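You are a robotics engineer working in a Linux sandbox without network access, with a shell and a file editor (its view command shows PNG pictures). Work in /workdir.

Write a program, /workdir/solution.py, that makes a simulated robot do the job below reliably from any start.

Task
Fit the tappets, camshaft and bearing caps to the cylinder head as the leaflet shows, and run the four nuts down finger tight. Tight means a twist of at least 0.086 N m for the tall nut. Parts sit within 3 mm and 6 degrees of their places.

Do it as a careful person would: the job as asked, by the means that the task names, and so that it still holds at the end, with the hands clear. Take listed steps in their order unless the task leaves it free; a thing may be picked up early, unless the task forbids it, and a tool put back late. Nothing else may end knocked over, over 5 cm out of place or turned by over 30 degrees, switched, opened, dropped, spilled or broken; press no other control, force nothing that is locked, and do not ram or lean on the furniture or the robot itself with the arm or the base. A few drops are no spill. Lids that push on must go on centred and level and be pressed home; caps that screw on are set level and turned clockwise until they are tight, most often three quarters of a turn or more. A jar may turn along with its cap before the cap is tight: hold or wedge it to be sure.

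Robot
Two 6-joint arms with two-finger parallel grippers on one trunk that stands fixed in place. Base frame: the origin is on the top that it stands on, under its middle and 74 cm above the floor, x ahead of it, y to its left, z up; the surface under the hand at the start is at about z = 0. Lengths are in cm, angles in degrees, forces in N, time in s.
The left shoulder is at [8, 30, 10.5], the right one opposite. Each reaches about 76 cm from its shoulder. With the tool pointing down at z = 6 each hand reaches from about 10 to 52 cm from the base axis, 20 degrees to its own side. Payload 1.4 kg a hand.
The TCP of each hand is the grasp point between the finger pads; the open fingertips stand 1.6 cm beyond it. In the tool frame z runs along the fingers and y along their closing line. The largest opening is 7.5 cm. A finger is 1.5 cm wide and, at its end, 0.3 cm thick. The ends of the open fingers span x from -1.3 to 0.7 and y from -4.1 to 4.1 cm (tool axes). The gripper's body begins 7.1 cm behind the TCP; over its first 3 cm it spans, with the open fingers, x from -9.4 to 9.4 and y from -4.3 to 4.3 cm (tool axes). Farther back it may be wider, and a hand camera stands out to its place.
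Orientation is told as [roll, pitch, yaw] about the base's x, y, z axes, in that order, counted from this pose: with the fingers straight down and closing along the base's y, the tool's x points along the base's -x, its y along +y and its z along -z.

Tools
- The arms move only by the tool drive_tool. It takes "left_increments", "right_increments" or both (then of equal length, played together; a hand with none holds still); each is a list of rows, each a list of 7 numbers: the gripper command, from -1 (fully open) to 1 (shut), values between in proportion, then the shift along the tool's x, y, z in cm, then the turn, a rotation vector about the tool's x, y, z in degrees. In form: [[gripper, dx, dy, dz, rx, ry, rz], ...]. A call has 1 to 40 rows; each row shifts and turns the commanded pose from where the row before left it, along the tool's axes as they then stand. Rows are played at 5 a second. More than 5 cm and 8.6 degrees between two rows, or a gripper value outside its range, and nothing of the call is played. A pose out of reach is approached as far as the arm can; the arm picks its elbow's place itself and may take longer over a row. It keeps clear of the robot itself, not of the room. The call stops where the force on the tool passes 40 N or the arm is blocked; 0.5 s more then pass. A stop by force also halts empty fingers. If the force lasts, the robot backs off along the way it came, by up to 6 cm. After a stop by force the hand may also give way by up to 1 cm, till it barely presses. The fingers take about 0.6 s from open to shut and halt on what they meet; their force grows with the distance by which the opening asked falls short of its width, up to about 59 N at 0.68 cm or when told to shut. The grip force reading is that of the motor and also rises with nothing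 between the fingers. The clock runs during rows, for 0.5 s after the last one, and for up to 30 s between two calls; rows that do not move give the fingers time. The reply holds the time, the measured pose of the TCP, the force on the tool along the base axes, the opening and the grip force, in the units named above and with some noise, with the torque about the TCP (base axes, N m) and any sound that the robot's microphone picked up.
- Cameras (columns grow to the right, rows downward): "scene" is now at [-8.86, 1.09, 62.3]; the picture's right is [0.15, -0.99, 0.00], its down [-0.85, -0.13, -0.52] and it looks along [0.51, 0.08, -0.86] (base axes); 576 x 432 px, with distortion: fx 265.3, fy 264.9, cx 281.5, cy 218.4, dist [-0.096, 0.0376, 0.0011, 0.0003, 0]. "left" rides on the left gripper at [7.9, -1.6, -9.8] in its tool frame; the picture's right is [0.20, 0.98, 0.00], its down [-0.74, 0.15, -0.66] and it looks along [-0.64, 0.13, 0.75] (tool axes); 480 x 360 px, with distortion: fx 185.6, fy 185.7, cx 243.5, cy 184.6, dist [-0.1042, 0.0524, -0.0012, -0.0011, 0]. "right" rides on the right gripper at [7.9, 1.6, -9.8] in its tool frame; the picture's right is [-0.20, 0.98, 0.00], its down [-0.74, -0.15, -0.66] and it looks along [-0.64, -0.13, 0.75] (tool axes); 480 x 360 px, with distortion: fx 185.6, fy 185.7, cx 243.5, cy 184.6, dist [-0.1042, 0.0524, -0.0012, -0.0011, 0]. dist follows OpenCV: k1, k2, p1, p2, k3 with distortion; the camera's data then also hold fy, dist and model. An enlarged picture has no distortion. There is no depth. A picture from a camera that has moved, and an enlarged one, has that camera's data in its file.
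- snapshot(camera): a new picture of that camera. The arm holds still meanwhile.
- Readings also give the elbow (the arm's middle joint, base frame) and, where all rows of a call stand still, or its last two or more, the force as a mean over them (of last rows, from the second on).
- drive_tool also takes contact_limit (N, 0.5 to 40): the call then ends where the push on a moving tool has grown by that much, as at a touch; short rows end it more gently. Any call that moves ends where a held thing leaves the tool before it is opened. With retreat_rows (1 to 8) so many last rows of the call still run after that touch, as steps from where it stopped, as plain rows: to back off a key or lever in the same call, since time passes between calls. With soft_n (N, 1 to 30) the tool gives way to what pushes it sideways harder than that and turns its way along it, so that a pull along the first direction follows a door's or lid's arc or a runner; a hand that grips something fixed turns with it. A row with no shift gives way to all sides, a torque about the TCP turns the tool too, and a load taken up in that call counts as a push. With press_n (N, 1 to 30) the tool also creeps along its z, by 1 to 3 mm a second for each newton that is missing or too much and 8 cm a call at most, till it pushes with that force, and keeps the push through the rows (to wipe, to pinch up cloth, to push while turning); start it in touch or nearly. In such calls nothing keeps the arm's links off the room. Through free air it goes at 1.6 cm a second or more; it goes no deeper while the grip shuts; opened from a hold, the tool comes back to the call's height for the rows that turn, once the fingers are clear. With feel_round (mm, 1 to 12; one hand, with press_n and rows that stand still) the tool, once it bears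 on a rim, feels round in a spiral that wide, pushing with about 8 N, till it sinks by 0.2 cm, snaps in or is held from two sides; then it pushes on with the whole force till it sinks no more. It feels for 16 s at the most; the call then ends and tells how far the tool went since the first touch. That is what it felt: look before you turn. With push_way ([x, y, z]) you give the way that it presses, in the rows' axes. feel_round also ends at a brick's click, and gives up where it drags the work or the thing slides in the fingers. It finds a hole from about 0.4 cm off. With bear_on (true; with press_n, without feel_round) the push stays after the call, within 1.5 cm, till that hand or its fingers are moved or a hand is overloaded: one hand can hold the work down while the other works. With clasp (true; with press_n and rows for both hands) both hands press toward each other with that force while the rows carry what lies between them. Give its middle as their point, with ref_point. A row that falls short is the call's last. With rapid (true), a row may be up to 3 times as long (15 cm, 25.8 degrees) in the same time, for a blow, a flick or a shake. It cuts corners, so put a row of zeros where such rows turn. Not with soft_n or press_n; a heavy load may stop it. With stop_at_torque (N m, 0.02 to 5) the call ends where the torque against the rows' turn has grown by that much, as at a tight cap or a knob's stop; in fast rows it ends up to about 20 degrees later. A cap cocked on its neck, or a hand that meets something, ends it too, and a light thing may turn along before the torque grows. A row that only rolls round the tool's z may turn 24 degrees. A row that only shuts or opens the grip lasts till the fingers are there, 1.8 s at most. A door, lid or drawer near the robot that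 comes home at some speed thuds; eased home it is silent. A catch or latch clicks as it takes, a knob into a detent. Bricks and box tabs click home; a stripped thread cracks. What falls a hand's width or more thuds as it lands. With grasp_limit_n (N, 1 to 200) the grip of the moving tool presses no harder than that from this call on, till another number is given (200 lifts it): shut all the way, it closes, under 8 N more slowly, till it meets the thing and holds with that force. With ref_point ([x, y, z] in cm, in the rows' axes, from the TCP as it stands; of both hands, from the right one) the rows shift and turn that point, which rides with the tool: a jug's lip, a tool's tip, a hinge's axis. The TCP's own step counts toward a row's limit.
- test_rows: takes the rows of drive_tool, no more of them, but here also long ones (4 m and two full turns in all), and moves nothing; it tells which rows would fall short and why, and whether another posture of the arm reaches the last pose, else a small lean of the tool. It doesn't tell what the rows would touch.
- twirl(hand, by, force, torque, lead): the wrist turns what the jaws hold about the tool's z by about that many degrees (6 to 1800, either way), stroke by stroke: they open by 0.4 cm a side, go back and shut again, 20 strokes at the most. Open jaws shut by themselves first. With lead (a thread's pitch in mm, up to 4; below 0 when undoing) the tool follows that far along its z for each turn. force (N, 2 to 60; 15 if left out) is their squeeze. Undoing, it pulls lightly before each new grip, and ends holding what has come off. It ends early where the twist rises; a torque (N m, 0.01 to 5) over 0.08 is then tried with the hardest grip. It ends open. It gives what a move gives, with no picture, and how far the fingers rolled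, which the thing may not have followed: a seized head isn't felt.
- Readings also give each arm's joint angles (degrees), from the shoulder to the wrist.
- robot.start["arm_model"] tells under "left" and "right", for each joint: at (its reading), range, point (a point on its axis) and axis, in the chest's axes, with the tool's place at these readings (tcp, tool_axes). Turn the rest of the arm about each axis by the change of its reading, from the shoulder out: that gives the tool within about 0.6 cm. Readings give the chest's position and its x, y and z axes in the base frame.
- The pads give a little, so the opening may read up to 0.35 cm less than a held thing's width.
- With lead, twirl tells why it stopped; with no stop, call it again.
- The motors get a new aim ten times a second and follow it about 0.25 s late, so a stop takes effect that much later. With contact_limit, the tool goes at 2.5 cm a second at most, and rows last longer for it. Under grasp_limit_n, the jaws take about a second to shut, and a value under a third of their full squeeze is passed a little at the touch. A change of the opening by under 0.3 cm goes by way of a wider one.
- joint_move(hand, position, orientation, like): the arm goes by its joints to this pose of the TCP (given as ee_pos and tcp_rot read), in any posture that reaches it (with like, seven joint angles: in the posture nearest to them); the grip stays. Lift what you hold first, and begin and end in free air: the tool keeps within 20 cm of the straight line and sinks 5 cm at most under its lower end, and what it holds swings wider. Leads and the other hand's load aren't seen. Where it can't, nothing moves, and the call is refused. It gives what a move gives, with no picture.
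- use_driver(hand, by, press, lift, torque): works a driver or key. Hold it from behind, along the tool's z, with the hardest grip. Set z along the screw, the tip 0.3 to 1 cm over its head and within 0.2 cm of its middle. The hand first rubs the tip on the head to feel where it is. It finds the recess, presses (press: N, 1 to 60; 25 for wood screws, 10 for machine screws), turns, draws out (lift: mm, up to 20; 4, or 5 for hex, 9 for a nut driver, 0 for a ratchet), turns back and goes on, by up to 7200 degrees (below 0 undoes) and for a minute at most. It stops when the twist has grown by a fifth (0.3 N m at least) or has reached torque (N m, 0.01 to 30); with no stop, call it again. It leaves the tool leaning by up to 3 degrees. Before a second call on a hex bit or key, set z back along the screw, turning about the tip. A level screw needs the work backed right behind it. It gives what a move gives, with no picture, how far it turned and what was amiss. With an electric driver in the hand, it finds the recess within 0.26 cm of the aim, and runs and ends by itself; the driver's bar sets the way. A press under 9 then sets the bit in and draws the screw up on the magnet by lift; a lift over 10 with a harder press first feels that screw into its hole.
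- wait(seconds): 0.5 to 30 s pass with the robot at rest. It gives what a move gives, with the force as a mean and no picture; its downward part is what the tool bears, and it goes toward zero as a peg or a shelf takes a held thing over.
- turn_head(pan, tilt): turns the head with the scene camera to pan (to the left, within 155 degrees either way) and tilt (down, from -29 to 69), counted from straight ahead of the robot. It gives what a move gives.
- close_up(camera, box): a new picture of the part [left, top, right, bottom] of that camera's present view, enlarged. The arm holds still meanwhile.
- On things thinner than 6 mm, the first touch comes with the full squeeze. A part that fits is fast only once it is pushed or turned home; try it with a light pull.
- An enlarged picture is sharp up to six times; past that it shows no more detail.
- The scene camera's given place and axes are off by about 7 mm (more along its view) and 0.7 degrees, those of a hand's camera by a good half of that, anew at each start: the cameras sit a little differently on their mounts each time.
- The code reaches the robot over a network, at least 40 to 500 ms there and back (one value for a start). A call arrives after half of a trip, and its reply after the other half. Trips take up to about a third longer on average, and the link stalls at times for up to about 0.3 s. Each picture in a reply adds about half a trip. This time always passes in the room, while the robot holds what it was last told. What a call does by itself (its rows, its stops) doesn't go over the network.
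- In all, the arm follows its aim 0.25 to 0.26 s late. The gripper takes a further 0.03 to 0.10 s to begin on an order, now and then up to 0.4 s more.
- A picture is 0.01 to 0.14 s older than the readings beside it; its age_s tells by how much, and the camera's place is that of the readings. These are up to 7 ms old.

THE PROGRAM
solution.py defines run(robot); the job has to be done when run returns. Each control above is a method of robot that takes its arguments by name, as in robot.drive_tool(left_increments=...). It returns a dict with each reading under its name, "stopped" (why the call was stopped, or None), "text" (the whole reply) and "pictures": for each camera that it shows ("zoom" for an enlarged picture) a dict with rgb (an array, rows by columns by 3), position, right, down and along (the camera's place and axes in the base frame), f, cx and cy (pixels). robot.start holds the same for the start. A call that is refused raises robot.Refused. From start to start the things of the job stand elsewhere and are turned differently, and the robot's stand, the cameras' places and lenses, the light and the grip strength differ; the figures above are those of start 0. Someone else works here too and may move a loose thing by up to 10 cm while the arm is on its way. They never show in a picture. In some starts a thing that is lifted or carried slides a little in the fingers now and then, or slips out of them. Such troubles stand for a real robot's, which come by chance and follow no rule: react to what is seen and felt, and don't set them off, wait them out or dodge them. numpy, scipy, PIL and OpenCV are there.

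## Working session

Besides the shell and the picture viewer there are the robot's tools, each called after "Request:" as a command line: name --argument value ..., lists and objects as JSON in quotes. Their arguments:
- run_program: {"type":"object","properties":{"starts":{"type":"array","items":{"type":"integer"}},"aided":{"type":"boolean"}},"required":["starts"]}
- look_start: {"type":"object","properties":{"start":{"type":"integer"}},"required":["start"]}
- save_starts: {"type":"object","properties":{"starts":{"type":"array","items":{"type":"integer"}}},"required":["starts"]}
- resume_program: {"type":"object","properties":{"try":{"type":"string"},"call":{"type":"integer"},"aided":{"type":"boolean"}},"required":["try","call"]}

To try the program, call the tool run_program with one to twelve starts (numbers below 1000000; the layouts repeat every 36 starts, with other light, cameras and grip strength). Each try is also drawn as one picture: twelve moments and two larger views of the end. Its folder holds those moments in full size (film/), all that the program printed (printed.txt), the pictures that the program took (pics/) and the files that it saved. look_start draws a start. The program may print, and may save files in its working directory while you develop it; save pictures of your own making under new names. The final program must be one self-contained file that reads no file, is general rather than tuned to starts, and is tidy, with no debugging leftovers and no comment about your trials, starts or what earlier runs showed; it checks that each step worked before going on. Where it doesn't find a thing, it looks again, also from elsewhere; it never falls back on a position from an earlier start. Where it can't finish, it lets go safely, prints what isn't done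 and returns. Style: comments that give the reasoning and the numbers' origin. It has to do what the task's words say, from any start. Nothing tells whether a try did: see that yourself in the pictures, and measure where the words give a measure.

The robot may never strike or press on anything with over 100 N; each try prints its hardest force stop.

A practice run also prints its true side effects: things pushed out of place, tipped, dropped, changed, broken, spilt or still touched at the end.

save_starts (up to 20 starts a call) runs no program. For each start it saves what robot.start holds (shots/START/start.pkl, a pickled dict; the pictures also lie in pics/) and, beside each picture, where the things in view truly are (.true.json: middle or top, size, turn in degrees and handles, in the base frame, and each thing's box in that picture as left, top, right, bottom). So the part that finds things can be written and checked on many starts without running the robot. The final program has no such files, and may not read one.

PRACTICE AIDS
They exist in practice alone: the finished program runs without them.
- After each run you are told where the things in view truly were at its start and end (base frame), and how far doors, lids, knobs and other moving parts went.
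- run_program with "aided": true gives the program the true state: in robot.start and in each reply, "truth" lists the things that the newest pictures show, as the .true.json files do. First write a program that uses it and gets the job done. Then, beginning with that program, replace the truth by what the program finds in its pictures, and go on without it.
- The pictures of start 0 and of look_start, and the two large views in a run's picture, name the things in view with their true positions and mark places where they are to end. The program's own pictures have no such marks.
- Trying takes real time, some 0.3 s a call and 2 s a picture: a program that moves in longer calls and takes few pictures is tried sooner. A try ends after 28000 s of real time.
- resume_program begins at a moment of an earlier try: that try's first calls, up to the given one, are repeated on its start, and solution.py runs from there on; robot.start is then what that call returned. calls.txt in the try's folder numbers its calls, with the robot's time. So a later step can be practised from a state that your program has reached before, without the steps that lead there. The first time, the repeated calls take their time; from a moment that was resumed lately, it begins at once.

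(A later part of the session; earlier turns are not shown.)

```bash
cd /workdir && cat src/a_geom.py src/b_vision.py
```

```text
import itertools

import cv2
import numpy as np
from scipy.spatial import ConvexHull
from scipy.spatial.transform import Rotation

X, Y, Z = np.eye(3)


# ---------------------------------------------------------------- poses (4 x 4, cm)

def unit(v):
    v = np.asarray(v, float)
    return v / np.maximum(np.linalg.norm(v, axis=-1, keepdims=True), 1e-12)


def turn(vector):
    """Rotation matrix of a rotation vector in radians."""
    return cv2.Rodrigues(np.asarray(vector, float))[0]


def turn_of(R):
    return Rotation.from_matrix(R).as_rotvec()


def about(axis, degrees):
    return turn(unit(axis) * np.radians(degrees))


def pose(p=(0, 0, 0), R=None):
    T = np.eye(4)
    T[:3, 3] = p
    if R is not None:
        T[:3, :3] = R
    return T


def flat_pose(x, y, z, yaw):
    return pose((x, y, z), about(Z, yaw))


def inv(T):
    return pose(-T[:3, :3].T @ T[:3, 3], T[:3, :3].T)


def apply(T, points):
    return np.asarray(points, float) @ T[:3, :3].T + T[:3, 3]


def nudge(T, d):
    """T shifted by d[:3] and turned by d[3:], both in its own axes."""
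    return T @ pose(d[:3], turn(d[3:]))


def gap(A, B):
    """The nudge that takes A to B."""
    D = inv(A) @ B
    return np.r_[D[:3, 3], turn_of(D[:3, :3])]


def angle_between(a, b):
    return float(np.degrees(np.arccos(np.clip(unit(a) @ unit(b), -1, 1))))


def yaw_of(v):
    return float(np.degrees(np.arctan2(v[1], v[0])))


def wrap(angle, period=360.0):
    return (angle + period / 2) % period - period / 2


def prior_of(shift, degrees):
    """Information matrix of a pose known to so many cm and degrees (each one number or three)."""
    sd = np.r_[np.ones(3) * shift, np.ones(3) * np.radians(degrees)]
    return np.diag(1 / sd ** 2)


# ---------------------------------------------------------------- convex solids

class Solid:
    """A convex body as the planes that bound it; it hides edges and stands in the hand's way."""

    def __init__(self, corners, planes=None):
        self.corners = np.asarray(corners, float)
        if planes is None:
            planes = np.unique(np.round(ConvexHull(self.corners).equations, 4), axis=0)
        self.planes = planes
        self.middle = self.corners.mean(0)
        self.radius = np.linalg.norm(self.corners - self.middle, axis=1).max()

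    def moved(self, T):
        normals = self.planes[:, :3] @ T[:3, :3].T
        return Solid(apply(T, self.corners), np.c_[normals, self.planes[:, 3] - normals @ T[:3, 3]])

    def distance(self, points):
        """Lower bound of the distance of points, below 0 inside."""
        return (points @ self.planes[:, :3].T + self.planes[:, 3]).max(-1)

    def hides(self, eye, points, grow=0.0):
        """Which of the points lie behind the solid, seen from the eye."""
        rate = (points - eye) @ self.planes[:, :3].T
        room = grow - (self.planes[:, :3] @ eye + self.planes[:, 3])
        t = room / np.where(np.abs(rate) < 1e-9, 1e-9, rate)
        enter = np.where(rate < -1e-9, t, -np.inf).max(1)
        leave = np.where(rate >= -1e-9, t, np.inf).min(1)
        return (enter < leave) & (enter < 1) & (leave > 0)


def box(xs, ys, zs):
    return Solid(list(itertools.product(xs, ys, zs)))


def ring_points(centre, radius, n, axis=Z, phase=0.0):
    u = X if abs(axis[0]) < 0.5 else Y
    a = phase + np.arange(n) * 2 * np.pi / n
    return np.asarray(centre, float) + radius * (np.outer(np.cos(a), u) + np.outer(np.sin(a), np.cross(axis, u)))


def drum(a, b, radius, n=16):
    axis = unit(np.subtract(b, a))
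    return Solid(np.r_[ring_points(a, radius, n, axis), ring_points(b, radius, n, axis)])


def moved(solids, T):
    return [s.moved(T) for s in solids]


# ---------------------------------------------------------------- pictures and edge fitting

class View:
    """An undistorted picture. `read` is the camera's pose as the robot tells it."""

    def __init__(self, picture):
        self.rgb = np.asarray(picture["rgb"], np.float32)
        self.f, self.c = float(picture["f"]), np.array([picture["cx"], picture["cy"]], float)
        self.c -= 0.5  # cx and cy count from the corner of the first pixel
        if "dist" in picture:
            lens = np.array([[self.f, 0, self.c[0]], [0, picture["fy"], self.c[1]], [0, 0, 1]])
            ideal = np.array([[self.f, 0, self.c[0]], [0, self.f, self.c[1]], [0, 0, 1]])
            self.rgb = cv2.undistort(self.rgb, lens, np.asarray(picture["dist"], float), None, ideal)
        axes = np.array([picture["right"], picture["down"], picture["along"]], float).T
        self.read = pose(picture["position"], Rotation.from_matrix(axes).as_matrix())
        self.size = np.array(self.rgb.shape[1::-1])
        self._soft = {}

    def soft(self, sigma):
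        if sigma not in self._soft:
            self._soft[sigma] = cv2.GaussianBlur(self.rgb, (0, 0), sigma)
        return self._soft[sigma]

    def pixel(self, points):
        """Pixels of points in the camera's axes."""
        return self.c + self.f * points[..., :2] / np.maximum(points[..., 2:], 1e-3)

    def ray(self, pixels):
        pixels = np.asarray(pixels, float)
        return np.concatenate([(pixels - self.c) / self.f, np.ones(pixels.shape[:-1] + (1,))], -1)

    def inside(self, pixels, border=0):
        return ((pixels >= border) & (pixels <= self.size - 1 - border)).all(-1)

    def colours(self, pixels, sigma=0.7):
        flat = pixels.reshape(-1, pixels.shape[-2], 2).astype(np.float32)
        got = cv2.remap(self.soft(sigma), flat, None, cv2.INTER_LINEAR, borderMode=cv2.BORDER_REPLICATE)
        return got.reshape(pixels.shape[:-1] + (3,))


# What is expected across an edge, as weights on the relative change of red, green and blue toward
# its inner side. Relative changes are the same under any brightness and colour cast.
ANY = np.zeros(3)
BRIGHT = np.ones(3) / 3
DARK = -BRIGHT
RED = np.array([0.6, -0.6, 0.0])
BRASS = np.array([0.7, 0.0, -0.7])
NOT_GREEN = np.array([1.0, -1.6, 0.6])


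class Edges:
    """Sample points on the edges of a model: place, direction, inner side, expected change, label."""

    def __init__(self):
        self.parts = []

    def add(self, points, tangents, inner, kind, label):
        n = len(points)
        if n:
            full = [np.broadcast_to(np.asarray(v, float), (n, 3)) for v in (points, tangents, inner, kind)]
            self.parts.append((np.concatenate(full, 1), [label] * n))

    def line(self, a, b, inner, kind, label, step):
        a, b = np.asarray(a, float), np.asarray(b, float)
        n = max(1, int(np.linalg.norm(b - a) / step))
        self.add(a + np.outer((np.arange(n) + 0.5) / n, b - a), unit(b - a), inner, kind, label)

    def circle(self, centre, radius, kind, label, n, axis=Z, keep=None):
        """`keep` picks samples by their outward direction."""
        out = ring_points((0, 0, 0), 1.0, n, axis, 0.1)
        if keep is not None:
            out = out[keep(out)]
        self.add(np.asarray(centre) + radius * out, np.cross(axis, out), -out, kind, label)

    def flanks(self, a, b, radius, eye, kind, label, step):
        """The two outlines of a cylinder from a to b."""
        a, b = np.asarray(a, float), np.asarray(b, float)
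        axis = unit(b - a)
        toward = (eye - a) - axis * ((eye - a) @ axis)
        cos = min(radius / max(np.linalg.norm(toward), 1e-6), 1.0)
        for side in (-1, 1):
            out = cos * unit(toward) + side * np.sqrt(1 - cos ** 2) * np.cross(axis, unit(toward))
            self.line(a + radius * out, b + radius * out, -out, kind, label, step)

    def prism(self, outline, z0, z1, eye, outer, crease, label, step, trim=0.08):
        """An upright prism over a counter-clockwise outline: `outer` on its contour, `crease` inside it."""
        corners = np.c_[np.asarray(outline, float), np.zeros(len(outline))]
        along = unit(np.roll(corners, -1, 0) - corners)
        out = np.cross(along, Z)
        seen = ((eye - corners) * out).sum(1) > 0
        for i, a in enumerate(corners):
            a0, b0 = a + trim * along[i], corners[(i + 1) % len(corners)] - trim * along[i]
            for z, face_seen, inward in ((z1, eye[2] > z1, -Z), (z0, eye[2] < z0, Z)):
                if face_seen != seen[i]:
                    self.line(a0 + z * Z, b0 + z * Z, -out[i] if face_seen else inward, outer, label, step)
                elif face_seen and crease is not None:
                    self.line(a0 + z * Z, b0 + z * Z, -out[i], crease, label + " crease", step)
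            if seen[i] != seen[i - 1] and z1 - z0 > 4 * trim:
                self.line(a + (z0 + trim) * Z, a + (z1 - trim) * Z, along[i] if seen[i] else -along[i - 1],
                          outer, label, step)

    def drop(self, unwanted):
        for i, (data, labels) in enumerate(self.parts):
            keep = ~unwanted(data[:, :3])
            self.parts[i] = (data[keep], labels[:keep.sum()])

    def include(self, other, T):
        for data, labels in other.parts:
            p, t, s = apply(T, data[:, :3]), data[:, 3:6] @ T[:3, :3].T, data[:, 6:9] @ T[:3, :3].T
            self.parts.append((np.c_[p, t, s, data[:, 9:]], labels))

    def arrays(self):
        data = np.concatenate([p[0] for p in self.parts])
        return data[:, :3], data[:, 3:6], data[:, 6:9], data[:, 9:], np.concatenate([p[1] for p in self.parts])


class Sampled:
    """The edge samples of a model that a view shows, for the model at T in the camera's axes."""

    def __init__(self, view, model, T, screens):
        eye = inv(T)[:3, 3]
        points, tangents, inner, kinds, labels = model.edges(eye).arrays()
        q = apply(T, points)
        keep = (q[:, 2] > 2) & view.inside(view.pixel(q), 3)
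        # A sample lies on its own body, so that body is shrunk a little; other things are grown.
        for solid in model.solids:
            keep[keep] = ~solid.hides(eye, points[keep], -0.06)
        for solid in screens:
            keep[keep] = ~solid.hides(np.zeros(3), q[keep], 0.1)
        self.points, self.kinds, self.labels, q = points[keep], kinds[keep], labels[keep], q[keep]
        self.pixels = view.pixel(q)
        self.along = unit(view.pixel(q + 0.01 * tangents[keep] @ T[:3, :3].T) - self.pixels)
        across = self.along[:, ::-1] * [1, -1]
        inward = view.pixel(q + 0.01 * inner[keep] @ T[:3, :3].T) - self.pixels
        self.normals = across * np.where((across * inward).sum(1) < 0, -1, 1)[:, None]
        # How far each sample moves across its edge, in pixels, for a nudge of the model.
        g = view.f / q[:, 2:] * np.c_[self.normals, -(self.normals * q[:, :2]).sum(1) / q[:, 2]] @ T[:3, :3]
        self.jacobian = np.c_[g, np.cross(self.points, g)]


def strength(change, kinds):
    """0 to 1: how well relative colour changes match what is expected; 4 % a pixel counts half."""
    signed = np.maximum((change * kinds).sum(-1), 0)
    s = np.where(np.abs(kinds).sum(-1) > 0, signed, np.sqrt((change ** 2).mean(-1)))
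    return s / (s + 0.04)


def find_edges(view, s, reach):
    """For each sample the offset across its edge (px) of the likeliest edge within reach, and its strength."""
    step = max(0.5, reach / 10)
    sigma = 0.7 if step < 0.8 else 1.2 if step < 1.6 else 2.0
    offsets = np.arange(-np.ceil(reach / step) - 4, np.ceil(reach / step) + 5) * step
    grid = s.pixels[:, None] + offsets[None, :, None] * s.normals[:, None]
    colour = sum(view.colours(grid + k * s.along[:, None], sigma) for k in (-1.2, 0, 1.2)) / 3
    # Dividing by a wide mean, not by the pixel itself, keeps the edge from creeping to its dark side.
    level = cv2.blur(colour, (9, 1), borderType=cv2.BORDER_REPLICATE) + 20
    slope = np.gradient(colour, step, axis=1)
    match = strength(slope / level * (sigma / 0.7) ** 0.5, s.kinds[:, None])
    peak = np.zeros_like(match, bool)
    peak[:, 3:-3] = (match[:, 3:-3] >= match[:, 2:-4]) & (match[:, 3:-3] > match[:, 4:-2])
    merit = np.where(peak, match ** 2 * np.exp(-2 * (offsets / reach) ** 2), 0)
    rows, best = np.arange(len(merit)), merit.argmax(1).clip(3, len(offsets) - 4)
    found = np.where(merit[rows, best] > 0, match[rows, best], 0)
    # The place itself is the peak of the plain slope, taken along the colour change that was found.
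    plain = (slope * unit(slope[rows, best])[:, None]).sum(-1)
    for _ in range(2):
        best += np.stack([plain[rows, best + k] for k in (-1, 0, 1)]).argmax(0) - 1
    a, b, c = (plain[rows, best + k] for k in (-1, 0, 1))
    return offsets[best] + step * np.clip(0.5 * (a - c) / np.minimum(a - 2 * b + c, -1e-6), -0.5, 0.5), found


class Fit:
    """A model's pose T in the camera's axes, with what the picture alone tells of it (info)."""

    def __init__(self, T, info=None, labels=(), hits=()):
        self.T, self.info = T, np.zeros((6, 6)) if info is None else info
        self.labels, self.hits = np.asarray(labels, str), np.asarray(hits, float)
        self.count = len(self.hits)
        self.score = float(self.hits.mean()) if self.count else 0.0

    def share(self, word):
        """Mean match and number of the samples whose label holds the word."""
        mine = np.char.find(self.labels, word) >= 0
        return (float(self.hits[mine].mean()) if mine.any() else 0.0), int(mine.sum())


def fit_edges(view, model, T, prior, reach=6.0, screens=(), expected=None):
    """Pull the model onto the picture's edges, searching ever less widely.

    The prior holds it to `expected` (T if None); screens are solids in the camera's axes that hide it.
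    """
    expected = T if expected is None else expected
    reaches = [2.5, 2.5]
    while reaches[0] < reach:
        reaches.insert(0, reaches[0] * 1.5)
    for width in reaches:
        s = Sampled(view, model, T, screens)
        if len(s.points) < 8:
            return Fit(T)
        offset, found = find_edges(view, s, width)
        scale, d, pull = 0.3 * width, np.zeros(6), gap(T, expected)
        for _ in range(5):
            near = 1 / (1 + ((offset - s.jacobian @ d) / scale) ** 2)
            # Neighbouring samples share their errors, so each counts as if it were 1 px off.
            w = found ** 2 * near ** 2 / max(1.0, scale) ** 2
            info = s.jacobian.T @ (w[:, None] * s.jacobian)
            d = np.linalg.solve(info + prior, s.jacobian.T @ (w * offset) + prior @ pull)
        T = nudge(T, d)
    hits = np.clip(found / 0.5, 0, 1) * np.exp(-0.5 * ((offset - s.jacobian @ d) / 1.0) ** 2)
    return Fit(T, info, s.labels, hits)


def best_shifts(view, model, T, reach, screens=(), count=1):
    """The shifts in the picture (px), within reach, that lay the model's edges best on the picture's."""
    s = Sampled(view, model, T, screens)
    if len(s.points) < 8:
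        return [(0.0, np.zeros(2))]
    pick = slice(None, None, 1 + len(s.points) // 300)
    step = 2 if reach < 30 else 3 if reach < 70 else int(reach / 20)
    image = view.soft(0.6 * step)
    level = view.soft(4.0) + 20
    gx, gy = np.gradient(image, axis=1) / level, np.gradient(image, axis=0) / level
    axis = np.arange(-int(reach // step), int(reach // step) + 1) * step
    shifts = np.stack(np.meshgrid(axis, axis), -1).reshape(-1, 2)
    at = np.rint(s.pixels[pick][:, None] + shifts).astype(int)
    ok = view.inside(at)
    u, v = np.clip(at, 0, view.size - 1).transpose(2, 0, 1)
    n = s.normals[pick][:, None, None]
    across = gx[v, u] * n[..., 0] + gy[v, u] * n[..., 1]
    lengthwise = gy[v, u] * n[..., 0] - gx[v, u] * n[..., 1]
    aligned = (across ** 2).sum(-1) / ((across ** 2 + lengthwise ** 2).sum(-1) + 1e-9)
    score = (strength(1.5 * across, s.kinds[pick][:, None]) * aligned ** 2 * ok).mean(0)
    best = []
    for _ in range(count):
        i = score.argmax()
        best.append((float(score[i]), shifts[i].astype(float)))
        score[np.linalg.norm(shifts - shifts[i], axis=1) < 3 * step] = 0
    return best


def swung(view, T, shift, point=(0, 0, 0)):
    """T as it would be if the camera were turned so that the model's point moves by shift pixels."""
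    q = apply(T, point)
    a, b = unit(q), unit(view.ray(view.pixel(q) + shift))
    return pose(R=turn(np.cross(a, b))) @ T


def search(view, model, guesses, prior, reach, screens=(), tries=4, point=(0, 0, 0)):
    """The best fit from any of the guessed poses (camera's axes), each moved by up to `reach` cm."""
    starts = []
    for T in guesses:
        pixels = reach * view.f / np.linalg.norm(apply(T, point))
        for score, shift in best_shifts(view, model, T, pixels, screens, 2):
            starts.append((score, swung(view, T, shift, point), T))
    starts.sort(key=lambda start: -start[0])
    fits = [fit_edges(view, model, T, prior, 8.0, screens, guess) for _, T, guess in starts[:tries]]
    return max(fits, key=lambda fit: fit.score * fit.count / (fit.count + 10))
```

```bash
cd /workdir && cat src/c_models.py src/d_chain.py
```

```text
# ---------------------------------------------------------------- the things, as measured in close-ups (cm)

DECK, RIM, TOWER_TOP, STUD_TOP = 6.0, 7.3, 9.92, 12.98  # heights on the head above the mat
TOWER_Y, STUD_X, STUD_RADIUS = 6.0, 2.8, 0.49
BORES = {-9.6: 1.228, -2.4: 1.477, 2.4: 1.477, 9.6: 1.228}  # place along the head: radius
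REST = pose((13.0, -1.0, 3.7))  # where the wooden rest holds the camshaft, in the head's axes


class Head:
    """Origin on the mat between the middle bores, y toward the black slot, the ports toward -x."""

    def __init__(self):
        self.solids = [box((-5.5, 5.5), (-11.2, 14.0), (0, 5.0)), box((-4.4, 4.4), (-12.3, 15.1), (0, 5.0))]
        for y in (-TOWER_Y, TOWER_Y):
            self.solids.append(box((-4.08, 4.08), (y - 1.07, y + 1.07), (5, TOWER_TOP - 1.16)))
            for s in (-1, 1):
                self.solids.append(box((s * 1.16, s * 4.08), (y - 1.07, y + 1.07), (5, TOWER_TOP)))
                self.solids.append(drum((s * STUD_X, y, TOWER_TOP), (s * STUD_X, y, STUD_TOP), STUD_RADIUS))
        # What also stands in a hand's way: deck, plate with its bolts, ports and the rings round the bores.
        self.bulk = self.solids[2:] + [box((-5.6, 5.6), (-12.4, 15.2), (0, 5.1)),
                                       box((-4.9, 4.9), (-11.8, 14.6), (0, DECK)),
                                       box((-6, 6), (-15, 17.5), (0, 1.3))]
        self.bulk += [box((-7.0, 0), (y - 2, y + 2), (0, 5.1)) for y in (-7.2, 7.2)]
        self.bulk += [drum((0, y, DECK), (0, y, RIM), r + 0.55) for y, r in BORES.items()]

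    def edges(self, eye):
        e = Edges()
        e.prism([(-6.03, -15), (5.9, -15), (5.9, 17.47), (-6.03, 17.47)], 0.11, 0.7, eye, RED, None, "plate", 0.63, 0.3)
        for x in (-5.595, 5.54):
            e.line((x, -10.4, 5.04), (x, 13.2, 5.04), -x * X, ANY, "body", 0.63)
        for y in (-12.39, 15.19):
            e.line((-3.6, y, 5.04), (3.6, y, 5.04), -y * Y, ANY, "body", 0.63)
        e.prism([(-3.49, 12.11), (3.45, 12.11), (3.45, 13.89), (-3.49, 13.89)], DECK, DECK + 0.01, eye,
                DARK, DARK, "slot", 0.37, 0.15)
        for y, r in BORES.items():
            e.circle((0, y, RIM), r, DARK, f"bore {y}", 32)
            e.circle((0, y, RIM), r + 0.545, ANY, "boss", 24)
        for y, s in itertools.product((-TOWER_Y, TOWER_Y), (-1, 1)):
            top = [(s * x, y + w, TOWER_TOP) for x, w in ((1.14, -1.085), (4.075, -1.085), (4.075, 1.085), (1.14, 1.085))]
            for i, corner in enumerate(top):
                e.line(corner, top[i - 1], X, ANY, "tower", 0.37)
            for corner in top[1:3]:
                e.line((*corner[:2], DECK + 0.3), corner, X, ANY, "tower", 0.47)
            foot = np.array([s * STUD_X, y, 0])
            e.flanks(foot + (TOWER_TOP + 0.2) * Z, foot + (STUD_TOP - 0.2) * Z, STUD_RADIUS, eye, ANY, "stud", 0.31)
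            e.circle(foot + STUD_TOP * Z, 0.393, ANY, "stud top", 12)
        return e


class Tappet:
    """Origin in the middle of its foot, z up."""

    height = 2.6

    def __init__(self, name, radius, disc):
        self.name, self.radius, self.disc = name, radius, disc
        self.solids = [drum((0, 0, 0), (0, 0, self.height), radius)]
        self.outline = NOT_GREEN

    def edges(self, eye):
        e = Edges()
        e.flanks(0.2 * Z, (self.height - 0.2) * Z, self.radius, eye, self.outline, "flank", 0.15)
        for z, seen in ((0.0, eye[2] < 0), (self.height, eye[2] > self.height)):
            def facing(out):
                return out @ eye > self.radius
            e.circle(z * Z, self.radius, self.outline, "end", 40, keep=lambda out: facing(out) != seen)
            if seen:
                e.circle(z * Z, self.radius, ANY, "end crease", 30, keep=facing)
        if eye[2] > self.height:
            e.circle(self.height * Z, self.disc, ANY, "disc", 30)
        return e


class Nut:
    """Origin in the middle of its foot, z up, two flats facing y."""

    name, height, across, hole = "nut", 1.4, 1.7, 0.5

    def __init__(self):
        self.corners = ring_points((0, 0, 0), self.across / np.sqrt(3), 6)
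        self.solids = [Solid(np.r_[self.corners, self.corners + self.height * Z])]

    def edges(self, eye):
        e = Edges()
        e.prism(self.corners[:, :2], 0, self.height, eye, BRASS, ANY, "hex", 0.12)
        if not 0 <= eye[2] <= self.height:
            e.circle(self.height * (eye[2] > 0) * Z, self.hole, ANY, "hole", 20)
        return e


class Cap:
    """Origin in the middle of its foot, z up, x through both holes."""

    name, height, length, width, hole, arch = "cap", 1.8, 8.2, 2.2, 0.56, 1.16

    def __init__(self):
        self.solids = [box((-self.length / 2, self.length / 2), (-self.width / 2, self.width / 2), (0, self.height))]
        self.outline = NOT_GREEN

    def edges(self, eye):
        a, b = self.length / 2, self.width / 2
        e = Edges()
        e.prism([(-a, -b), (a, -b), (a, b), (-a, b)], 0, self.height, eye, self.outline, ANY, "block", 0.23)
        e.drop(lambda p: (np.abs(p[:, 0]) < self.arch + 0.1) & (p[:, 2] < 0.1))
        if abs(eye[1]) > b:
            e.circle((0, np.sign(eye[1]) * b, 0), self.arch, ANY, "arch", 36, Y, keep=lambda out: out[:, 2] > 0.1)
        if not 0 <= eye[2] <= self.height:
            for x in (-STUD_X, STUD_X):
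                e.circle((x, 0, self.height * (eye[2] > 0)), self.hole, ANY, "hole", 20)
        return e


class Camshaft:
    """Origin on its axis midway between the journals, y toward the sprocket, the noses up to either side."""

    name = "camshaft"
    shaft, journal, collar, heel, sprocket = 0.85, 1.1, 1.45, 1.3, 2.75  # radii
    tail, wheel0, wheel1, half_journal, half_lobe, collar_width = -10.8, 13.0, 13.5, 1.2, 0.6, 0.4
    nose, nose_out, nose_tilt = 0.7, 1.15, 45.0  # the nose's radius, its middle's distance, its angle from upright
    lobes = {-9.6: -1, -2.4: 1, 2.4: -1, 9.6: 1}  # place: the side that the nose points to

    def __init__(self):
        j, c = self.half_journal, self.collar_width
        self.drums = [(y - j, y + j, self.journal, "journal") for y in (-TOWER_Y, TOWER_Y)]
        self.drums += [(y, y + c, self.collar, "collar") for y in (TOWER_Y - j - c, TOWER_Y + j)]
        self.solids = [drum(a * Y, b * Y, r) for a, b, r, _ in self.drums]
        self.solids += [drum(self.tail * Y, self.wheel0 * Y, self.shaft), drum(self.wheel0 * Y, self.wheel1 * Y, self.sprocket)]
        self.out = ring_points((0, 0, 0), 1.0, 36, Y)
        for y in self.lobes:
            self.solids.append(Solid(np.r_[self.profile(y, self.out[::2]) - self.half_lobe * Y,
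                                           self.profile(y, self.out[::2]) + self.half_lobe * Y]))
        self.outline = NOT_GREEN

    def profile(self, y, out):
        """The points of a lobe that lie farthest in the given directions."""
        nose = self.nose_out * about(Y, self.lobes[y] * self.nose_tilt) @ Z
        return y * Y + np.where((out @ nose + self.nose > self.heel)[:, None], nose + self.nose * out, self.heel * out)

    def edges(self, eye):
        e = Edges()
        e.flanks(self.tail * Y, self.wheel0 * Y, self.shaft, eye, self.outline, "shaft", 0.25)
        for a, b, r, label in self.drums:
            e.flanks((a + 0.1) * Y, (b - 0.1) * Y, r, eye, self.outline, label, 0.2)
            for y in (a, b):
                e.circle(y * Y, r, ANY, label + " end", 20, Y, keep=lambda out: out @ eye > r)
        for y in self.lobes:
            points = self.profile(y, self.out)
            facing = ((eye - points) * self.out).sum(1) > 0
            for end in (-self.half_lobe, self.half_lobe):
                seen = facing | ((eye[1] - y - end) * end > 0)
                e.add(points[seen] + end * Y, np.cross(Y, self.out[seen]), -self.out[seen], ANY, "lobe end")
            for i in np.flatnonzero(facing != np.roll(facing, 1)):
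                a, b = (((eye - points[k]) @ self.out[k]) for k in (i, i - 1))
                out = unit(self.out[i] * abs(b) + self.out[i - 1] * abs(a))
                p = self.profile(y, out[None])[0]
                e.line(p - 0.5 * Y, p + 0.5 * Y, -out, self.outline, "lobe", 0.14)
        e.circle((self.wheel0 if eye[1] < self.wheel0 else self.wheel1) * Y, self.sprocket - 0.2, self.outline, "sprocket", 30, Y)
        return e


def rest_solids():
    """The wooden rest in the head's axes: a bolted board and two blocks with cheeks."""
    solids = [box((-3.2, 3.2), (-8, 8), (-3.7, -2.3))]
    for y in (-TOWER_Y, TOWER_Y):
        solids.append(box((-2.3, 2.3), (y - 0.7, y + 0.7), (-3.7, -1.15)))
        solids += [box((s * 1.2, s * 2.3), (y - 0.7, y + 0.7), (-3.7, 0.6)) for s in (-1, 1)]
    return moved(solids, REST)


class Leaflet:
    """An A-frame card. Origin under its middle, the printed side toward -x."""

    width, depth, height = 42.0, 19.3, 26.5

    def __init__(self):
        w, d = self.width / 2, self.depth / 2
        self.solids = [Solid([(x, y, z) for y in (-w, w) for x, z in ((-d, 0), (d, 0), (0, self.height))])]

    def edges(self, eye):
        w, d = self.width / 2, self.depth / 2
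        e = Edges()
        e.line((-d, -w, 0), (-d, w, 0), Z, BRIGHT, "foot", 1.0)
        e.line((0, -w, self.height), (0, w, self.height), -Z, BRIGHT, "ridge", 1.0)
        for s in (-1, 1):
            e.line((-d, s * w, 0), (0, s * w, self.height), -s * Y, BRIGHT, "side", 0.7)
        return e


FINGER_TIP, FINGER_FRONT = 1.525, 0.624
# Cross-sections of a finger in the tool's axes: z, x of its slanting back edge, thickness.
FINGER = np.array([(FINGER_TIP, -0.55, 0.29), (-1.0, -2.7, 0.75), (-3.0, -4.6, 1.55), (-5.0, -7.5, 2.6), (-6.7, -9.4, 2.7)])


class Fingers:
    """Both fingers at an opening, in the tool's axes."""

    def __init__(self, opening):
        self.half = opening / 2
        self.solids = []
        self.screens = [Solid([(x, s * (self.half + y), z) for z, back, thick in FINGER[i:i + 2]
                               for x in (back, FINGER_FRONT) for y in (0, thick)])
                        for s in (-1, 1) for i in range(len(FINGER) - 1)]

    def edges(self, eye):
        e = Edges()
        for s in (-1, 1):
            def stretch(a, b, inner, start, end, n):
                a, b = (np.array([x, s * (self.half + y), z]) for x, y, z in (a, b))
                e.add(a + np.linspace(start, end, n)[:, None] * (b - a), unit(b - a), inner, DARK, "finger")
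            stretch((FINGER_FRONT, 0.29, 1.5), (FINGER_FRONT, 0.618, -0.3), -s * Y, 0.2, 0.9, 10)
            stretch((FINGER_FRONT, 0.407, -0.3), (FINGER_FRONT, 2.175, -4.5), -s * Y, 0.25, 0.8, 16)
            stretch((FINGER_FRONT, 0.1, FINGER_TIP), (FINGER_FRONT, 0.25, FINGER_TIP), -Z, 0.2, 0.8, 3)
            if s * eye[1] < self.half - 0.3:
                stretch((-0.5, 0.006, 1.6), (-2.7, 0.046, -1.0), X, 0.15, 0.9, 12)
                stretch((0.7, 0.006, FINGER_TIP), (-0.5, 0.006, FINGER_TIP), -Z, 0.2, 0.7, 5)
        return e


# ---------------------------------------------------------------- kinematics

TOOL_DOWN = np.diag([-1.0, 1.0, -1.0])
REAL_JOINTS = [0, 1, 3, 4, 5, 6]  # the third of the seven readings has no axis


def spin(axis, degrees):
    """Rotation matrices about axis 0, 1 or 2 for an array of angles."""
    a = np.radians(degrees)
    R = np.zeros(np.shape(a) + (3, 3))
    i, j = (axis + 1) % 3, (axis + 2) % 3
    R[..., axis, axis] = 1
    R[..., i, i] = R[..., j, j] = np.cos(a)
    R[..., j, i] = np.sin(a)
    R[..., i, j] = -np.sin(a)
    return R


def poses(p, R):
    T = np.zeros(np.broadcast_shapes(p.shape[:-1], R.shape[:-2]) + (4, 4))
    T[..., :3, :3], T[..., :3, 3], T[..., 3, 3] = R, p, 1
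    return T


class Chain:
    """One arm: a turntable, three hinges in one upright plane, a sideways hinge and a roll.

    The lengths come from the robot's own arm model. All methods take arrays of postures or poses.
    One arm's readings count some joints the other way round; here both count alike.
    """

    def __init__(self, start, side):
        model = start["arm_model"][side]
        at, points, axes, limits = (np.array(model[key], float)[REAL_JOINTS]
                                    for key in ("at", "point", "axis", "range"))
        points += start["chest position"]
        tool_axes = np.array(model["tool_axes"], float)
        sense = np.sign([axes[0, 2], 1, 1, 1, axes[4] @ tool_axes[0], axes[5] @ tool_axes[2]])
        middle = np.array([0, 0, 0, 0, 90, 0])
        at = middle + sense * (at - middle)
        self.limits = np.sort(middle + sense * (limits.T - middle), axis=0).T
        self.base = np.r_[points[0, :2], 0]
        shoulder, elbow, wrist, side_hinge = (points[1:5] - self.base) @ spin(2, at[0])
        self.shoulder = shoulder * [1, 0, 1]
        self.upper, self.fore = np.linalg.norm(elbow - shoulder), np.linalg.norm(wrist - elbow)
        self.bend = at[1] + at[2] - yaw_of((wrist - elbow)[[2, 0]])
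        self.neck = (side_hinge - wrist) @ spin(1, at[1:4].sum())[:, 2]
        self.reach = np.zeros(3)
        bare = self.tool(at)
        self.reach = (np.add(model["tcp"], start["chest position"]) - bare[:3, 3]) @ bare[:3, :3]

    def frame(self, q):
        """Shoulder, elbow, wrist hinge and wrist centre, and the tool's axes."""
        q = np.asarray(q, float)
        table = spin(2, q[..., 0])
        upper = q[..., 1]
        neck = upper + q[..., 2] + q[..., 3]
        joints = [self.base + table @ self.shoulder]
        for length, tilt in ((self.upper, upper), (self.fore, upper + q[..., 2] - self.bend), (self.neck, neck)):
            joints.append(joints[-1] + length * (table @ spin(1, tilt))[..., 2])
        R = table @ spin(1, neck - 180) @ TOOL_DOWN @ spin(0, q[..., 4] - 90) @ spin(2, q[..., 5])
        return np.stack(joints, -2), R

    def tool(self, q):
        joints, R = self.frame(q)
        return poses(joints[..., 3, :] + R @ self.reach, R)

    def solve(self, T):
        """The elbow-up posture for tool poses; not a number where the arm is too short."""
        R = T[..., :3, :3]
        centre = T[..., :3, 3] - R @ self.reach - self.base
        table = np.degrees(np.arctan2(centre[..., 1], centre[..., 0]))
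        R = spin(2, -table) @ R
        neck = np.degrees(np.arctan2(R[..., 0, 2], R[..., 2, 2])) % 360
        R = TOOL_DOWN @ spin(1, 180 - neck) @ R
        sideways = 90 + np.degrees(np.arctan2(-R[..., 1, 2], R[..., 2, 2]))
        roll = np.degrees(np.arctan2(-R[..., 0, 1], R[..., 0, 0]))
        out = np.hypot(centre[..., 0], centre[..., 1]) - self.shoulder[0] - self.neck * np.sin(np.radians(neck))
        up = centre[..., 2] - self.shoulder[2] - self.neck * np.cos(np.radians(neck))
        with np.errstate(invalid="ignore"):
            knee = np.arccos((out ** 2 + up ** 2 - self.upper ** 2 - self.fore ** 2) / (2 * self.upper * self.fore))
        upper = np.degrees(np.arctan2(out, up)
                           - np.arctan2(self.fore * np.sin(knee), self.upper + self.fore * np.cos(knee)))
        elbow = np.degrees(knee) + self.bend
        return np.stack([table, upper, elbow, neck - upper - elbow, sideways, roll], -1)

    def room(self, q):
        """Degrees left to the nearest joint limit."""
        return np.nan_to_num(np.minimum(q - self.limits[:, 0], self.limits[:, 1] - q).min(-1), nan=-99)

    def jacobian(self, q):
        """Shift (cm) and turn (rad) of the tool in base axes for a radian of each joint, 6 x 6."""
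        joints, R = self.frame(q)
        hinge = spin(2, q[0])[:, 1]
        axes = np.array([Z, hinge, hinge, hinge, (R @ spin(2, -q[5]))[:, 0], R[:, 2]])
        points = np.array([self.base, *joints, joints[3]])
        return np.r_[np.cross(axes, joints[3] + R @ self.reach - points).T, axes.T]


def read_pose(reply, side):
    R = Rotation.from_euler("xyz", reply[side + "_tcp_rot"], degrees=True).as_matrix() @ TOOL_DOWN
    return pose(reply[side + "_ee_pos"], R)
```

```bash
cd /workdir && cat src/e_arm.py src/f_eyes.py
```

```text
# ---------------------------------------------------------------- the arm: its bulk and its motion

class Trouble(Exception):
    """A step did not work out; whoever catches it looks again and tries anew."""


def finger_balls():
    """Balls (x, y, z, radius) that fill one finger, y counted from its inner face."""
    balls, z = [], FINGER_TIP - 0.15
    while z > FINGER[-1, 0]:
        back, thick = (np.interp(-z, -FINGER[:, 0], FINGER[:, i]) for i in (1, 2))
        r, step = thick / 2, max(0.4, 0.55 * thick)
        xs = np.linspace(back + r, FINGER_FRONT - r, 2 + int((FINGER_FRONT - back - thick) / step))
        balls += [(x, r, z, r) for x in xs]
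        z -= step
    return np.array(balls)


FINGER_BALLS = finger_balls()
# The gripper's plate and motor, and the camera on its stalk, from the robot's description.
HAND_BALLS = np.array([(x, y, -8.7, 2.0) for x in (-7.6, -5.3, -3, -0.7) for y in (-2.6, 0, 2.6)]
                      + [(-4.4, 0, z, 3.4) for z in (-11.5, -14, -16.6)]
                      + [(x, 0, -12, 1.8) for x in (0.5, 3, 5.5)])
CAMERA_RADIUS, LINK_RADIUS = 2.4, 3.8


def balls_of(model, step=0.45):
    """Points (x, y, z, 0) spread over the edges of a model's solids."""
    points = []
    for solid in model.solids:
        for face in ConvexHull(solid.corners).simplices:
            for a, b in itertools.combinations(solid.corners[face], 2):
                points += list(np.linspace(a, b, 2 + int(np.linalg.norm(b - a) / step)))
    points = np.array(points)
    points = points[np.unique(np.floor(points / step), axis=0, return_index=True)[1]]
    return np.c_[points, np.zeros(len(points))]


def clearance(centres, radii, solids, floor=0.0, enough=3.0):
    """For each row of balls the least gap to the solids and the level `floor`, counted up to `enough`."""
    flat = centres.reshape(-1, 3)
    radii = np.broadcast_to(radii, centres.shape[:-1]).ravel()
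    gaps = np.minimum(flat[:, 2] - radii - floor, enough)
    rise = flat[:, 2] - radii - enough
    order = np.argsort(rise)
    for solid in solids:
        low, high = solid.corners.min(0), solid.corners.max(0)
        near = order[:np.searchsorted(rise, high[2], sorter=order)]
        for axis in (1, 0):
            near = near[np.abs(flat[near, axis] - (low[axis] + high[axis]) / 2)
                        < (high[axis] - low[axis]) / 2 + radii[near] + enough]
        if len(near):
            outside = np.linalg.norm(np.maximum(np.maximum(low - flat[near], flat[near] - high), 0), axis=1)
            inside = solid.distance(flat[near])
            gaps[near] = np.minimum(gaps[near], np.where(outside > 0, np.maximum(outside, inside), inside) - radii[near])
    return gaps.reshape(centres.shape[:-1]).min(-1)


def line_of(a, b, step=1.5):
    """Postures from a to b, without a, about `step` cm apart at the hand."""
    n = 1 + int(np.abs((b - a) * LEVERS).sum() / step)
    return np.linspace(a, b, n + 1)[1:]


LEVERS = np.radians([40, 35, 30, 22, 17, 10])  # cm that the hand's far parts move for a degree of each joint
FRICTION = np.array([0.22, 0.62, 0.5, 0.3, 0.38, 0.35])  # degrees by which each joint trails its command
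PLAY = np.array([0.135, 0, 0, 0, 0.035, 0.04])  # degrees by which a link trails its motor; weight holds the others
STIFFNESS = np.array([80, 80, 80, 10, 10, 10]) * 100 * np.pi / 180  # N cm for a degree off the command
WIDEST = 7.5


class Arm:
    """One arm. Postures are in motor degrees; tool poses are true ones, as far as the calibration knows."""

    def __init__(self, robot, side):
        self.robot, self.side = robot, side
        self.chain = Chain(robot.start, side)
        self.q = self.first_q = self.chain.solve(read_pose(robot.start, side))
        self.play = np.zeros(6)
        self.note(robot.start)
        self.aim = self.q.copy()  # the commanded posture, which the robot keeps but does not tell
        self.asked = WIDEST
        self.told_mount = inv(read_pose(robot.start, side)) @ View(robot.start["pictures"][side]).read
        self.mount = self.told_mount
        self.errors = np.zeros(13)  # six joint offsets, the give of four joints under the hand's weight, a shift
        self.load = None  # the balls of a held thing, in the tool's axes
        self.weight, self.weight_at = 0.0, np.zeros(3)

    def note_pose(self, T):
        q = self.chain.solve(T)
        self.q, self.play = q, np.clip(self.play - (q - self.q), -PLAY, PLAY)

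    def note(self, reply):
        self.note_pose(read_pose(reply, self.side))
        self.opening = reply[self.side + "_opening"]
        self.force = np.array(reply[self.side + "_contact_force"])
        self.moment = np.array(reply[self.side + "_moment"])

    def bent(self, q, errors=None):
        """The true joint angles at motor angles q."""
        errors = self.errors if errors is None else errors
        joints, R = self.chain.frame(q)
        hand = joints[..., 3, :] + 6 * R[..., 2]
        hinge = spin(2, q[..., 0])[..., 1]
        axes = np.stack([hinge, hinge, hinge, (R @ spin(2, -q[..., 5]))[..., 0]], -2)
        levers = (np.cross(hand[..., None, :] - joints, -Z) * axes).sum(-1)
        true = q + errors[:6]
        true[..., 1:5] += errors[6:10] * levers
        return true

    def tool(self, q=None, errors=None):
        errors = self.errors if errors is None else errors
        return pose(errors[10:]) @ self.chain.tool(self.bent(self.q + self.play if q is None else q, errors))

    def posture(self, T):
        q = true = self.chain.solve(pose(-self.errors[10:]) @ T)
        for _ in range(2):
            q = true - (self.bent(q) - q)
        return q

    def balls(self, q, opening, load=None):
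        """Centres (postures x balls x 3) and radii of the balls that fill the hand, and centres along the arm."""
        fingers = [FINGER_BALLS * [1, s, 1, 1] + [0, s * opening / 2, 0, 0] for s in (-1, 1)]
        own = np.concatenate(fingers + [HAND_BALLS, [np.r_[self.mount[:3, 3], CAMERA_RADIUS]]]
                             + ([] if load is None else [load]))
        joints, R = self.chain.frame(self.bent(np.atleast_2d(q)))
        joints += self.errors[10:]
        hand = joints[:, 3:] + (own[:, :3] + self.chain.reach) @ R.transpose(0, 2, 1)
        links = [np.linspace(joints[:, i], joints[:, i + 1], n, axis=1) for i, n in ((0, 6), (1, 7), (2, 2))]
        return hand, own[:, 3], np.concatenate(links, 1)

    def gaps(self, q, solids, opening=None, load=None, floor=0.0):
        """For each posture the least gap to the solids and the mat, and from the hand to its own arm."""
        hand, radii, links = self.balls(q, self.opening if opening is None else opening, load)
        own = [self.chain.base + z * Z for z in (2, 6, 10)]
        own = np.concatenate([np.broadcast_to(own, (len(links), 3, 3)), links[:, :5]], 1)
        apart = np.linalg.norm(hand[:, ::2, None] - own[:, None], axis=-1).min(-1) - radii[::2]
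        return np.minimum.reduce([clearance(hand, radii, solids, floor), clearance(links[:, 2:], LINK_RADIUS, solids),
                                  apart.min(-1) - LINK_RADIUS - 2.5])

    def solids(self):
        """This arm as others have to see it."""
        joints = self.chain.frame(self.bent(self.q))[0] + self.errors[10:]
        T = self.tool()
        links = [drum(a - 3 * unit(b - a), b + 3 * unit(b - a), 4.5, 8) for a, b in zip(joints, joints[1:])]
        hand = [box((-9.4, 1), (-6.5, 6.5), (-19, -5)), drum(self.mount[:3, 3] + X, (0, 0, -12), 2.6, 8)]
        foot = drum(self.chain.base, self.chain.base + 13 * Z, 5.5, 8)
        return [foot] + links + moved(hand + Fingers(self.opening).screens, T)

    def give(self, q, force, point=(0, 0, 0)):
        """Degrees by which the command must lead q for a point of the tool to bear with that force (N)."""
        arm = self.chain.tool(q)[:3, :3] @ np.asarray(point, float)
        return self.chain.jacobian(q).T @ np.r_[force, np.cross(arm, force)] / STIFFNESS

    def command(self, q):
        """The command that holds the arm at q with its load."""
        return q + self.give(q, self.weight * Z, self.weight_at) if self.weight else q

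    def drive(self, aims, openings=None, step=3.0, **options):
        """Play commanded postures, in rows of at most `step` cm. Tells whether the robot stopped early."""
        path, asked = [self.aim], []
        for i, aim in enumerate(aims):
            aim = np.clip(aim, self.chain.limits[:, 0] + 0.2, self.chain.limits[:, 1] - 0.2)
            self.asked = self.asked if openings is None else openings[i]
            for n in itertools.count(1):
                part = np.linspace(path[-1], aim, n + 1)
                T = self.chain.tool(part)
                d = np.array([gap(a, b) for a, b in zip(T, T[1:])])
                if np.linalg.norm(d[:, :3], axis=1).max() < step and np.linalg.norm(d[:, 3:], axis=1).max() < np.radians(8.4):
                    break
            path += list(part[1:])
            asked += [self.asked] * n
        T = self.chain.tool(np.array(path))
        rows = [[1 - 2 * w / WIDEST, *d[:3], *np.degrees(d[3:])] for w, d in zip(asked, map(gap, T, T[1:]))]
        for first in range(0, len(rows), 40):
            chunk = np.array(rows[first:first + 40]).tolist()
            reply = self.robot.drive_tool(**{self.side + "_increments": chunk}, **options)
            self.note(reply)
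            self.aim = path[first + len(chunk)]
            if reply["stopped"] or "out of reach" in reply["text"]:
                self.aim = self.command(self.q)  # after a stop the command lies about where the tool is
                return True
        return False

    def glide(self, postures, step=3.0, **options):
        """Move along postures; each joint's command leads by its friction, so that it arrives."""
        aims, before = [], self.q + self.play
        lead = np.clip(self.aim - self.command(before), -FRICTION, FRICTION)
        for q in postures:
            moves = np.abs(q - before) > 0.12
            lead = np.where(moves, (FRICTION + PLAY) * np.sign(q - before), 0.7 * lead)
            aims.append(self.command(q) + lead)
            before = np.where(moves, q, before)
        return self.drive(aims, step=step, **options)

    def straight(self, T, step=1.5, **options):
        """Move the tool in a straight line to T."""
        start = self.tool()
        d = gap(start, T)
        n = 1 + int(max(np.linalg.norm(d[:3]) / step, np.degrees(np.linalg.norm(d[3:])) / 6))
        postures = self.posture(np.array([nudge(start, d * (i + 1) / n) for i in range(n)]))
        if np.isnan(postures).any():
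            raise Trouble("a straight move leaves the arm's reach")
        return self.glide(postures, step=2 * step, **options)

    def settle(self, T, tolerance=0.06, tries=4):
        """Come to rest at T in free air. A dying shake frees each joint from its friction."""
        q = self.posture(T)
        if np.isnan(q).any():
            raise Trouble("a pose is out of the arm's reach")
        for _ in range(tries):
            rest = self.command(q)
            self.drive([rest + (-1) ** i * FRICTION * (2 - 0.17 * i) for i in range(8)] + [rest])
            # The arm now stands at its command, so a difference is an error in what we hold the command to be.
            off, self.play = self.q - q, np.zeros(6)
            self.aim = self.aim + np.where(np.abs(off) > FRICTION, 0.9, 0.4) * off
            miss = self.tool()[:3, 3] - T[:3, 3]
            if np.linalg.norm(miss * [1, 1, 0.4]) < tolerance:
                break

    def grip(self, opening, rows=4, **options):
        self.drive([self.aim] * rows, [opening] * rows, **options)

    def route(self, goal, solids, margin=1.5):
        """Corner postures of a free way to the goal, or None. Near its ends it may be as tight as they are."""
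        start, rng = self.q, np.random.default_rng(0)
        ends = self.gaps(np.array([start, goal]), solids, load=self.load)

        def free(corners):
            q = np.concatenate([line_of(a, b) for a, b in zip([start] + corners, corners)])
            far = [np.abs((q - end) * LEVERS).sum(1) for end in (start, goal)]
            need = np.minimum(margin, np.minimum(ends[0] + 0.1 * far[0], ends[1] + 0.1 * far[1]) - 0.25)
            return all((self.gaps(q[i::3], solids, load=self.load) >= need[i::3]).all() for i in range(min(3, len(q))))

        if free([goal]):
            return [goal]
        # Detours: two postures along the way, raised at the shoulder and otherwise varied.
        for spread in (0.5, 1.0, 2.0):
            share = np.sort(rng.choice([0, 0, 0.3, 0.5, 0.7, 1, 1], (150, 2)), axis=1)[..., None]
            change = rng.normal(0, spread, (150, 1, 6)) * [3, 6, 10, 12, 6, 12] - [0, 12 * spread, 0, 0, 0, 0]
            vias = start + share * (goal - start) + change + rng.normal(0, 3 * spread, (150, 2, 6))
            vias = np.clip(vias, self.chain.limits[:, 0] + 4, self.chain.limits[:, 1] - 4)
            vias = vias[self.gaps(vias.reshape(-1, 6), solids, load=self.load).reshape(-1, 2).min(1) > margin]
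            ways = [[a, b, goal] for a, b in vias]
            ways.sort(key=lambda way: np.linalg.norm(np.diff([start] + way, axis=0) * LEVERS, axis=1).sum())
            for way in ways:
                if free(way):
                    return way
        return None

    def travel(self, goal, solids, margin=1.5, step=3.5):
        way = self.route(goal, solids, margin)
        if way is None:
            raise Trouble(f"no free way for the {self.side} arm")
        if self.glide(way, step):
            raise Trouble(f"the {self.side} arm was stopped on its way")


# ---------------------------------------------------------------- cameras and calibration

class Eye:
    """A camera, on an arm or (without one) on the pole. Its views carry `pose`, where it truly was."""

    def __init__(self, robot, name, arm=None):
        self.robot, self.name, self.arm = robot, name, arm
        picture = robot.start["pictures"][name]
        self.size = np.array(picture["rgb"].shape[1::-1], float)
        self.f, self.c = picture["f"], np.array([picture["cx"], picture["cy"]])
        self.bulge = picture["dist"][:2]
        self.error = np.eye(4)  # the pole camera's true place in its told axes
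        self.read = View(picture).read

    def where(self):
        return self.arm.tool() @ self.arm.mount if self.arm else self.read @ self.error

    def develop(self, picture):
        view = View(picture)
        self.read, view.eye = view.read, self
        if self.arm:
            self.arm.note_pose(view.read @ inv(self.arm.told_mount))
            view.q = self.arm.q + self.arm.play
            view.fingers = moved(Fingers(self.arm.opening).screens, inv(self.arm.mount))
        else:
            view.fingers = []
        view.pose = self.where()
        return view

    def snapshot(self):
        return self.develop(self.robot.snapshot(camera=self.name)["pictures"][self.name])

    def pixels(self, points, camera=None):
        """Where points show in the plain picture, and which of them lie in it."""
        q = apply(inv(self.where() if camera is None else camera), points)
        xy = q[..., :2] / np.maximum(q[..., 2:], 1e-3)
        r2 = np.minimum((xy ** 2).sum(-1, keepdims=True), 1.5)
        pixels = self.c + self.f * xy * (1 + self.bulge[0] * r2 + self.bulge[1] * r2 ** 2)
        return pixels, (q[..., 2] > 2) & ((pixels > 0) & (pixels < self.size)).all(-1)

    def zoom(self, points, margin=0.0, widest=1.0):
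        """A close-up of the points with `margin` cm round them, at most that share of the picture wide."""
        points = np.atleast_2d(points)
        pixels, shown = self.pixels(points)
        if not shown.any():
            raise Trouble(f"the {self.name} camera does not face what it should look at")
        low, high = pixels[shown].min(0), pixels[shown].max(0)
        pad = 2 * margin * self.f / np.linalg.norm(points[shown].mean(0) - self.where()[:3, 3])
        size = self.size * np.clip(((high - low + pad) / self.size).max(), 1 / 6, widest)
        corner = np.clip((low + high - size) / 2, 0, self.size - size)
        frame = [int(round(v)) for v in (*corner, *(corner + size))]
        return self.develop(self.robot.close_up(camera=self.name, box=frame)["pictures"]["zoom"])


def adjoint(T):
    """Takes a nudge in the axes of T to the same nudge in the axes that T is given in."""
    A = np.zeros((6, 6))
    A[:3, :3] = A[3:, 3:] = T[:3, :3]
    A[:3, 3:] = np.cross(T[:3, 3], T[:3, :3].T).T
    return A


def loosened(info, T, shift, degrees):
    """What is known of a model at T in a camera's axes, if that camera is itself unsure by so much."""
    A = adjoint(inv(T))
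    return np.linalg.inv(np.linalg.inv(info + 1e-3 * np.eye(6)) + A @ np.linalg.inv(prior_of(shift, degrees)) @ A.T)


class Calibration:
    """Joint errors, camera mounts and the head's place, solved together from all sightings so far."""

    # How far each unknown may be off at first: joint offsets (degrees; the wrist has the large ones), their give
    # (degrees for a cm of the hand's lever), the arm's place (cm), and a camera's place (cm) and turn (degrees).
    ARM = np.r_[0.5, 0.4, 0.5, 2.5, 2.5, 3.0, 0.004, 0.004, 0.008, 0.015, [0.2] * 3, [0.35] * 6]
    GIVE = np.array([0.013, 0.013, 0.013, 0.045])
    POLE = np.r_[0.6, 0.6, 1.0, [0.6] * 3]

    def __init__(self, eyes, head):
        self.eyes, self.first_head, self.head = eyes, head, head
        self.spans = {"left": slice(0, 19), "right": slice(19, 38), "scene": slice(38, 44)}
        self.scale = np.r_[self.ARM, self.ARM, self.POLE, 3.0, 3.0, 5.0]
        self.x = np.zeros(len(self.scale))
        self.sightings = {name: [] for name in eyes}

    def add(self, view, fit, of_head=True):
        """A fit of the head or, in a hand's camera, of that hand's fingers."""
        slack = (0.02, 0.05) if not of_head else (0.05, 0.17) if view.eye.arm else (0.1, 0.1)
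        weight = np.linalg.cholesky(loosened(fit.info, fit.T, *slack)).T
        self.sightings[view.eye.name].append((view.q if view.eye.arm else view.read, inv(fit.T), weight, of_head))

    def unpack(self, x, name):
        """A camera's joint errors and mount, and the head's pose."""
        values = x * self.scale
        own, arm = values[self.spans[name]], self.eyes[name].arm
        mount = nudge(arm.told_mount if arm else np.eye(4), np.r_[own[-6:-3], np.radians(own[-3:])])
        if arm:  # the readings are right where the arm first stood, whatever the offsets are
            own[6:10] += self.GIVE
            own[10:13] += (arm.chain.tool(arm.first_q) - arm.chain.tool(arm.first_q + own[:6]))[:3, 3]
        return own[:-6], mount, self.first_head @ flat_pose(values[-3], values[-2], 0, values[-1])

    def misses(self, x, name):
        errors, mount, head = self.unpack(x, name)
        arm = self.eyes[name].arm
        at, seen, weight, of_head = (np.array(column) for column in zip(*self.sightings[name]))
        carrier = arm.tool(at, errors) if arm else at
        D = seen @ np.where(of_head[:, None, None], np.linalg.inv(carrier @ mount) @ head, inv(mount))
        return np.einsum("nij,nj->ni", weight, np.c_[D[:, :3, 3], turn_of(D[:, :3, :3])])

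    def solve(self):
        n = len(self.x)
        for _ in range(5):
            A, b = np.eye(n), -self.x
            for name in (name for name in self.eyes if self.sightings[name]):
                miss = self.misses(self.x, name)
                trust = 1 / (1 + (miss ** 2).sum(1) / 30)  # a sighting that disagrees with the rest counts less
                J = np.zeros(miss.shape + (n,))
                for i in np.r_[self.spans[name], n - 3:n]:
                    J[..., i] = (self.misses(self.x + 1e-4 * np.eye(n)[i], name) - miss) / 1e-4
                A += np.einsum("s,sij,sik->jk", trust, J, J)
                b = b - np.einsum("s,sij,si->j", trust, J, miss)
            self.x = self.x + np.linalg.solve(A, b)
        for name, eye in self.eyes.items():
            errors, mount, self.head = self.unpack(self.x, name)
            if eye.arm:
                eye.arm.errors, eye.arm.mount = errors, mount
            else:
                eye.error = mount
```

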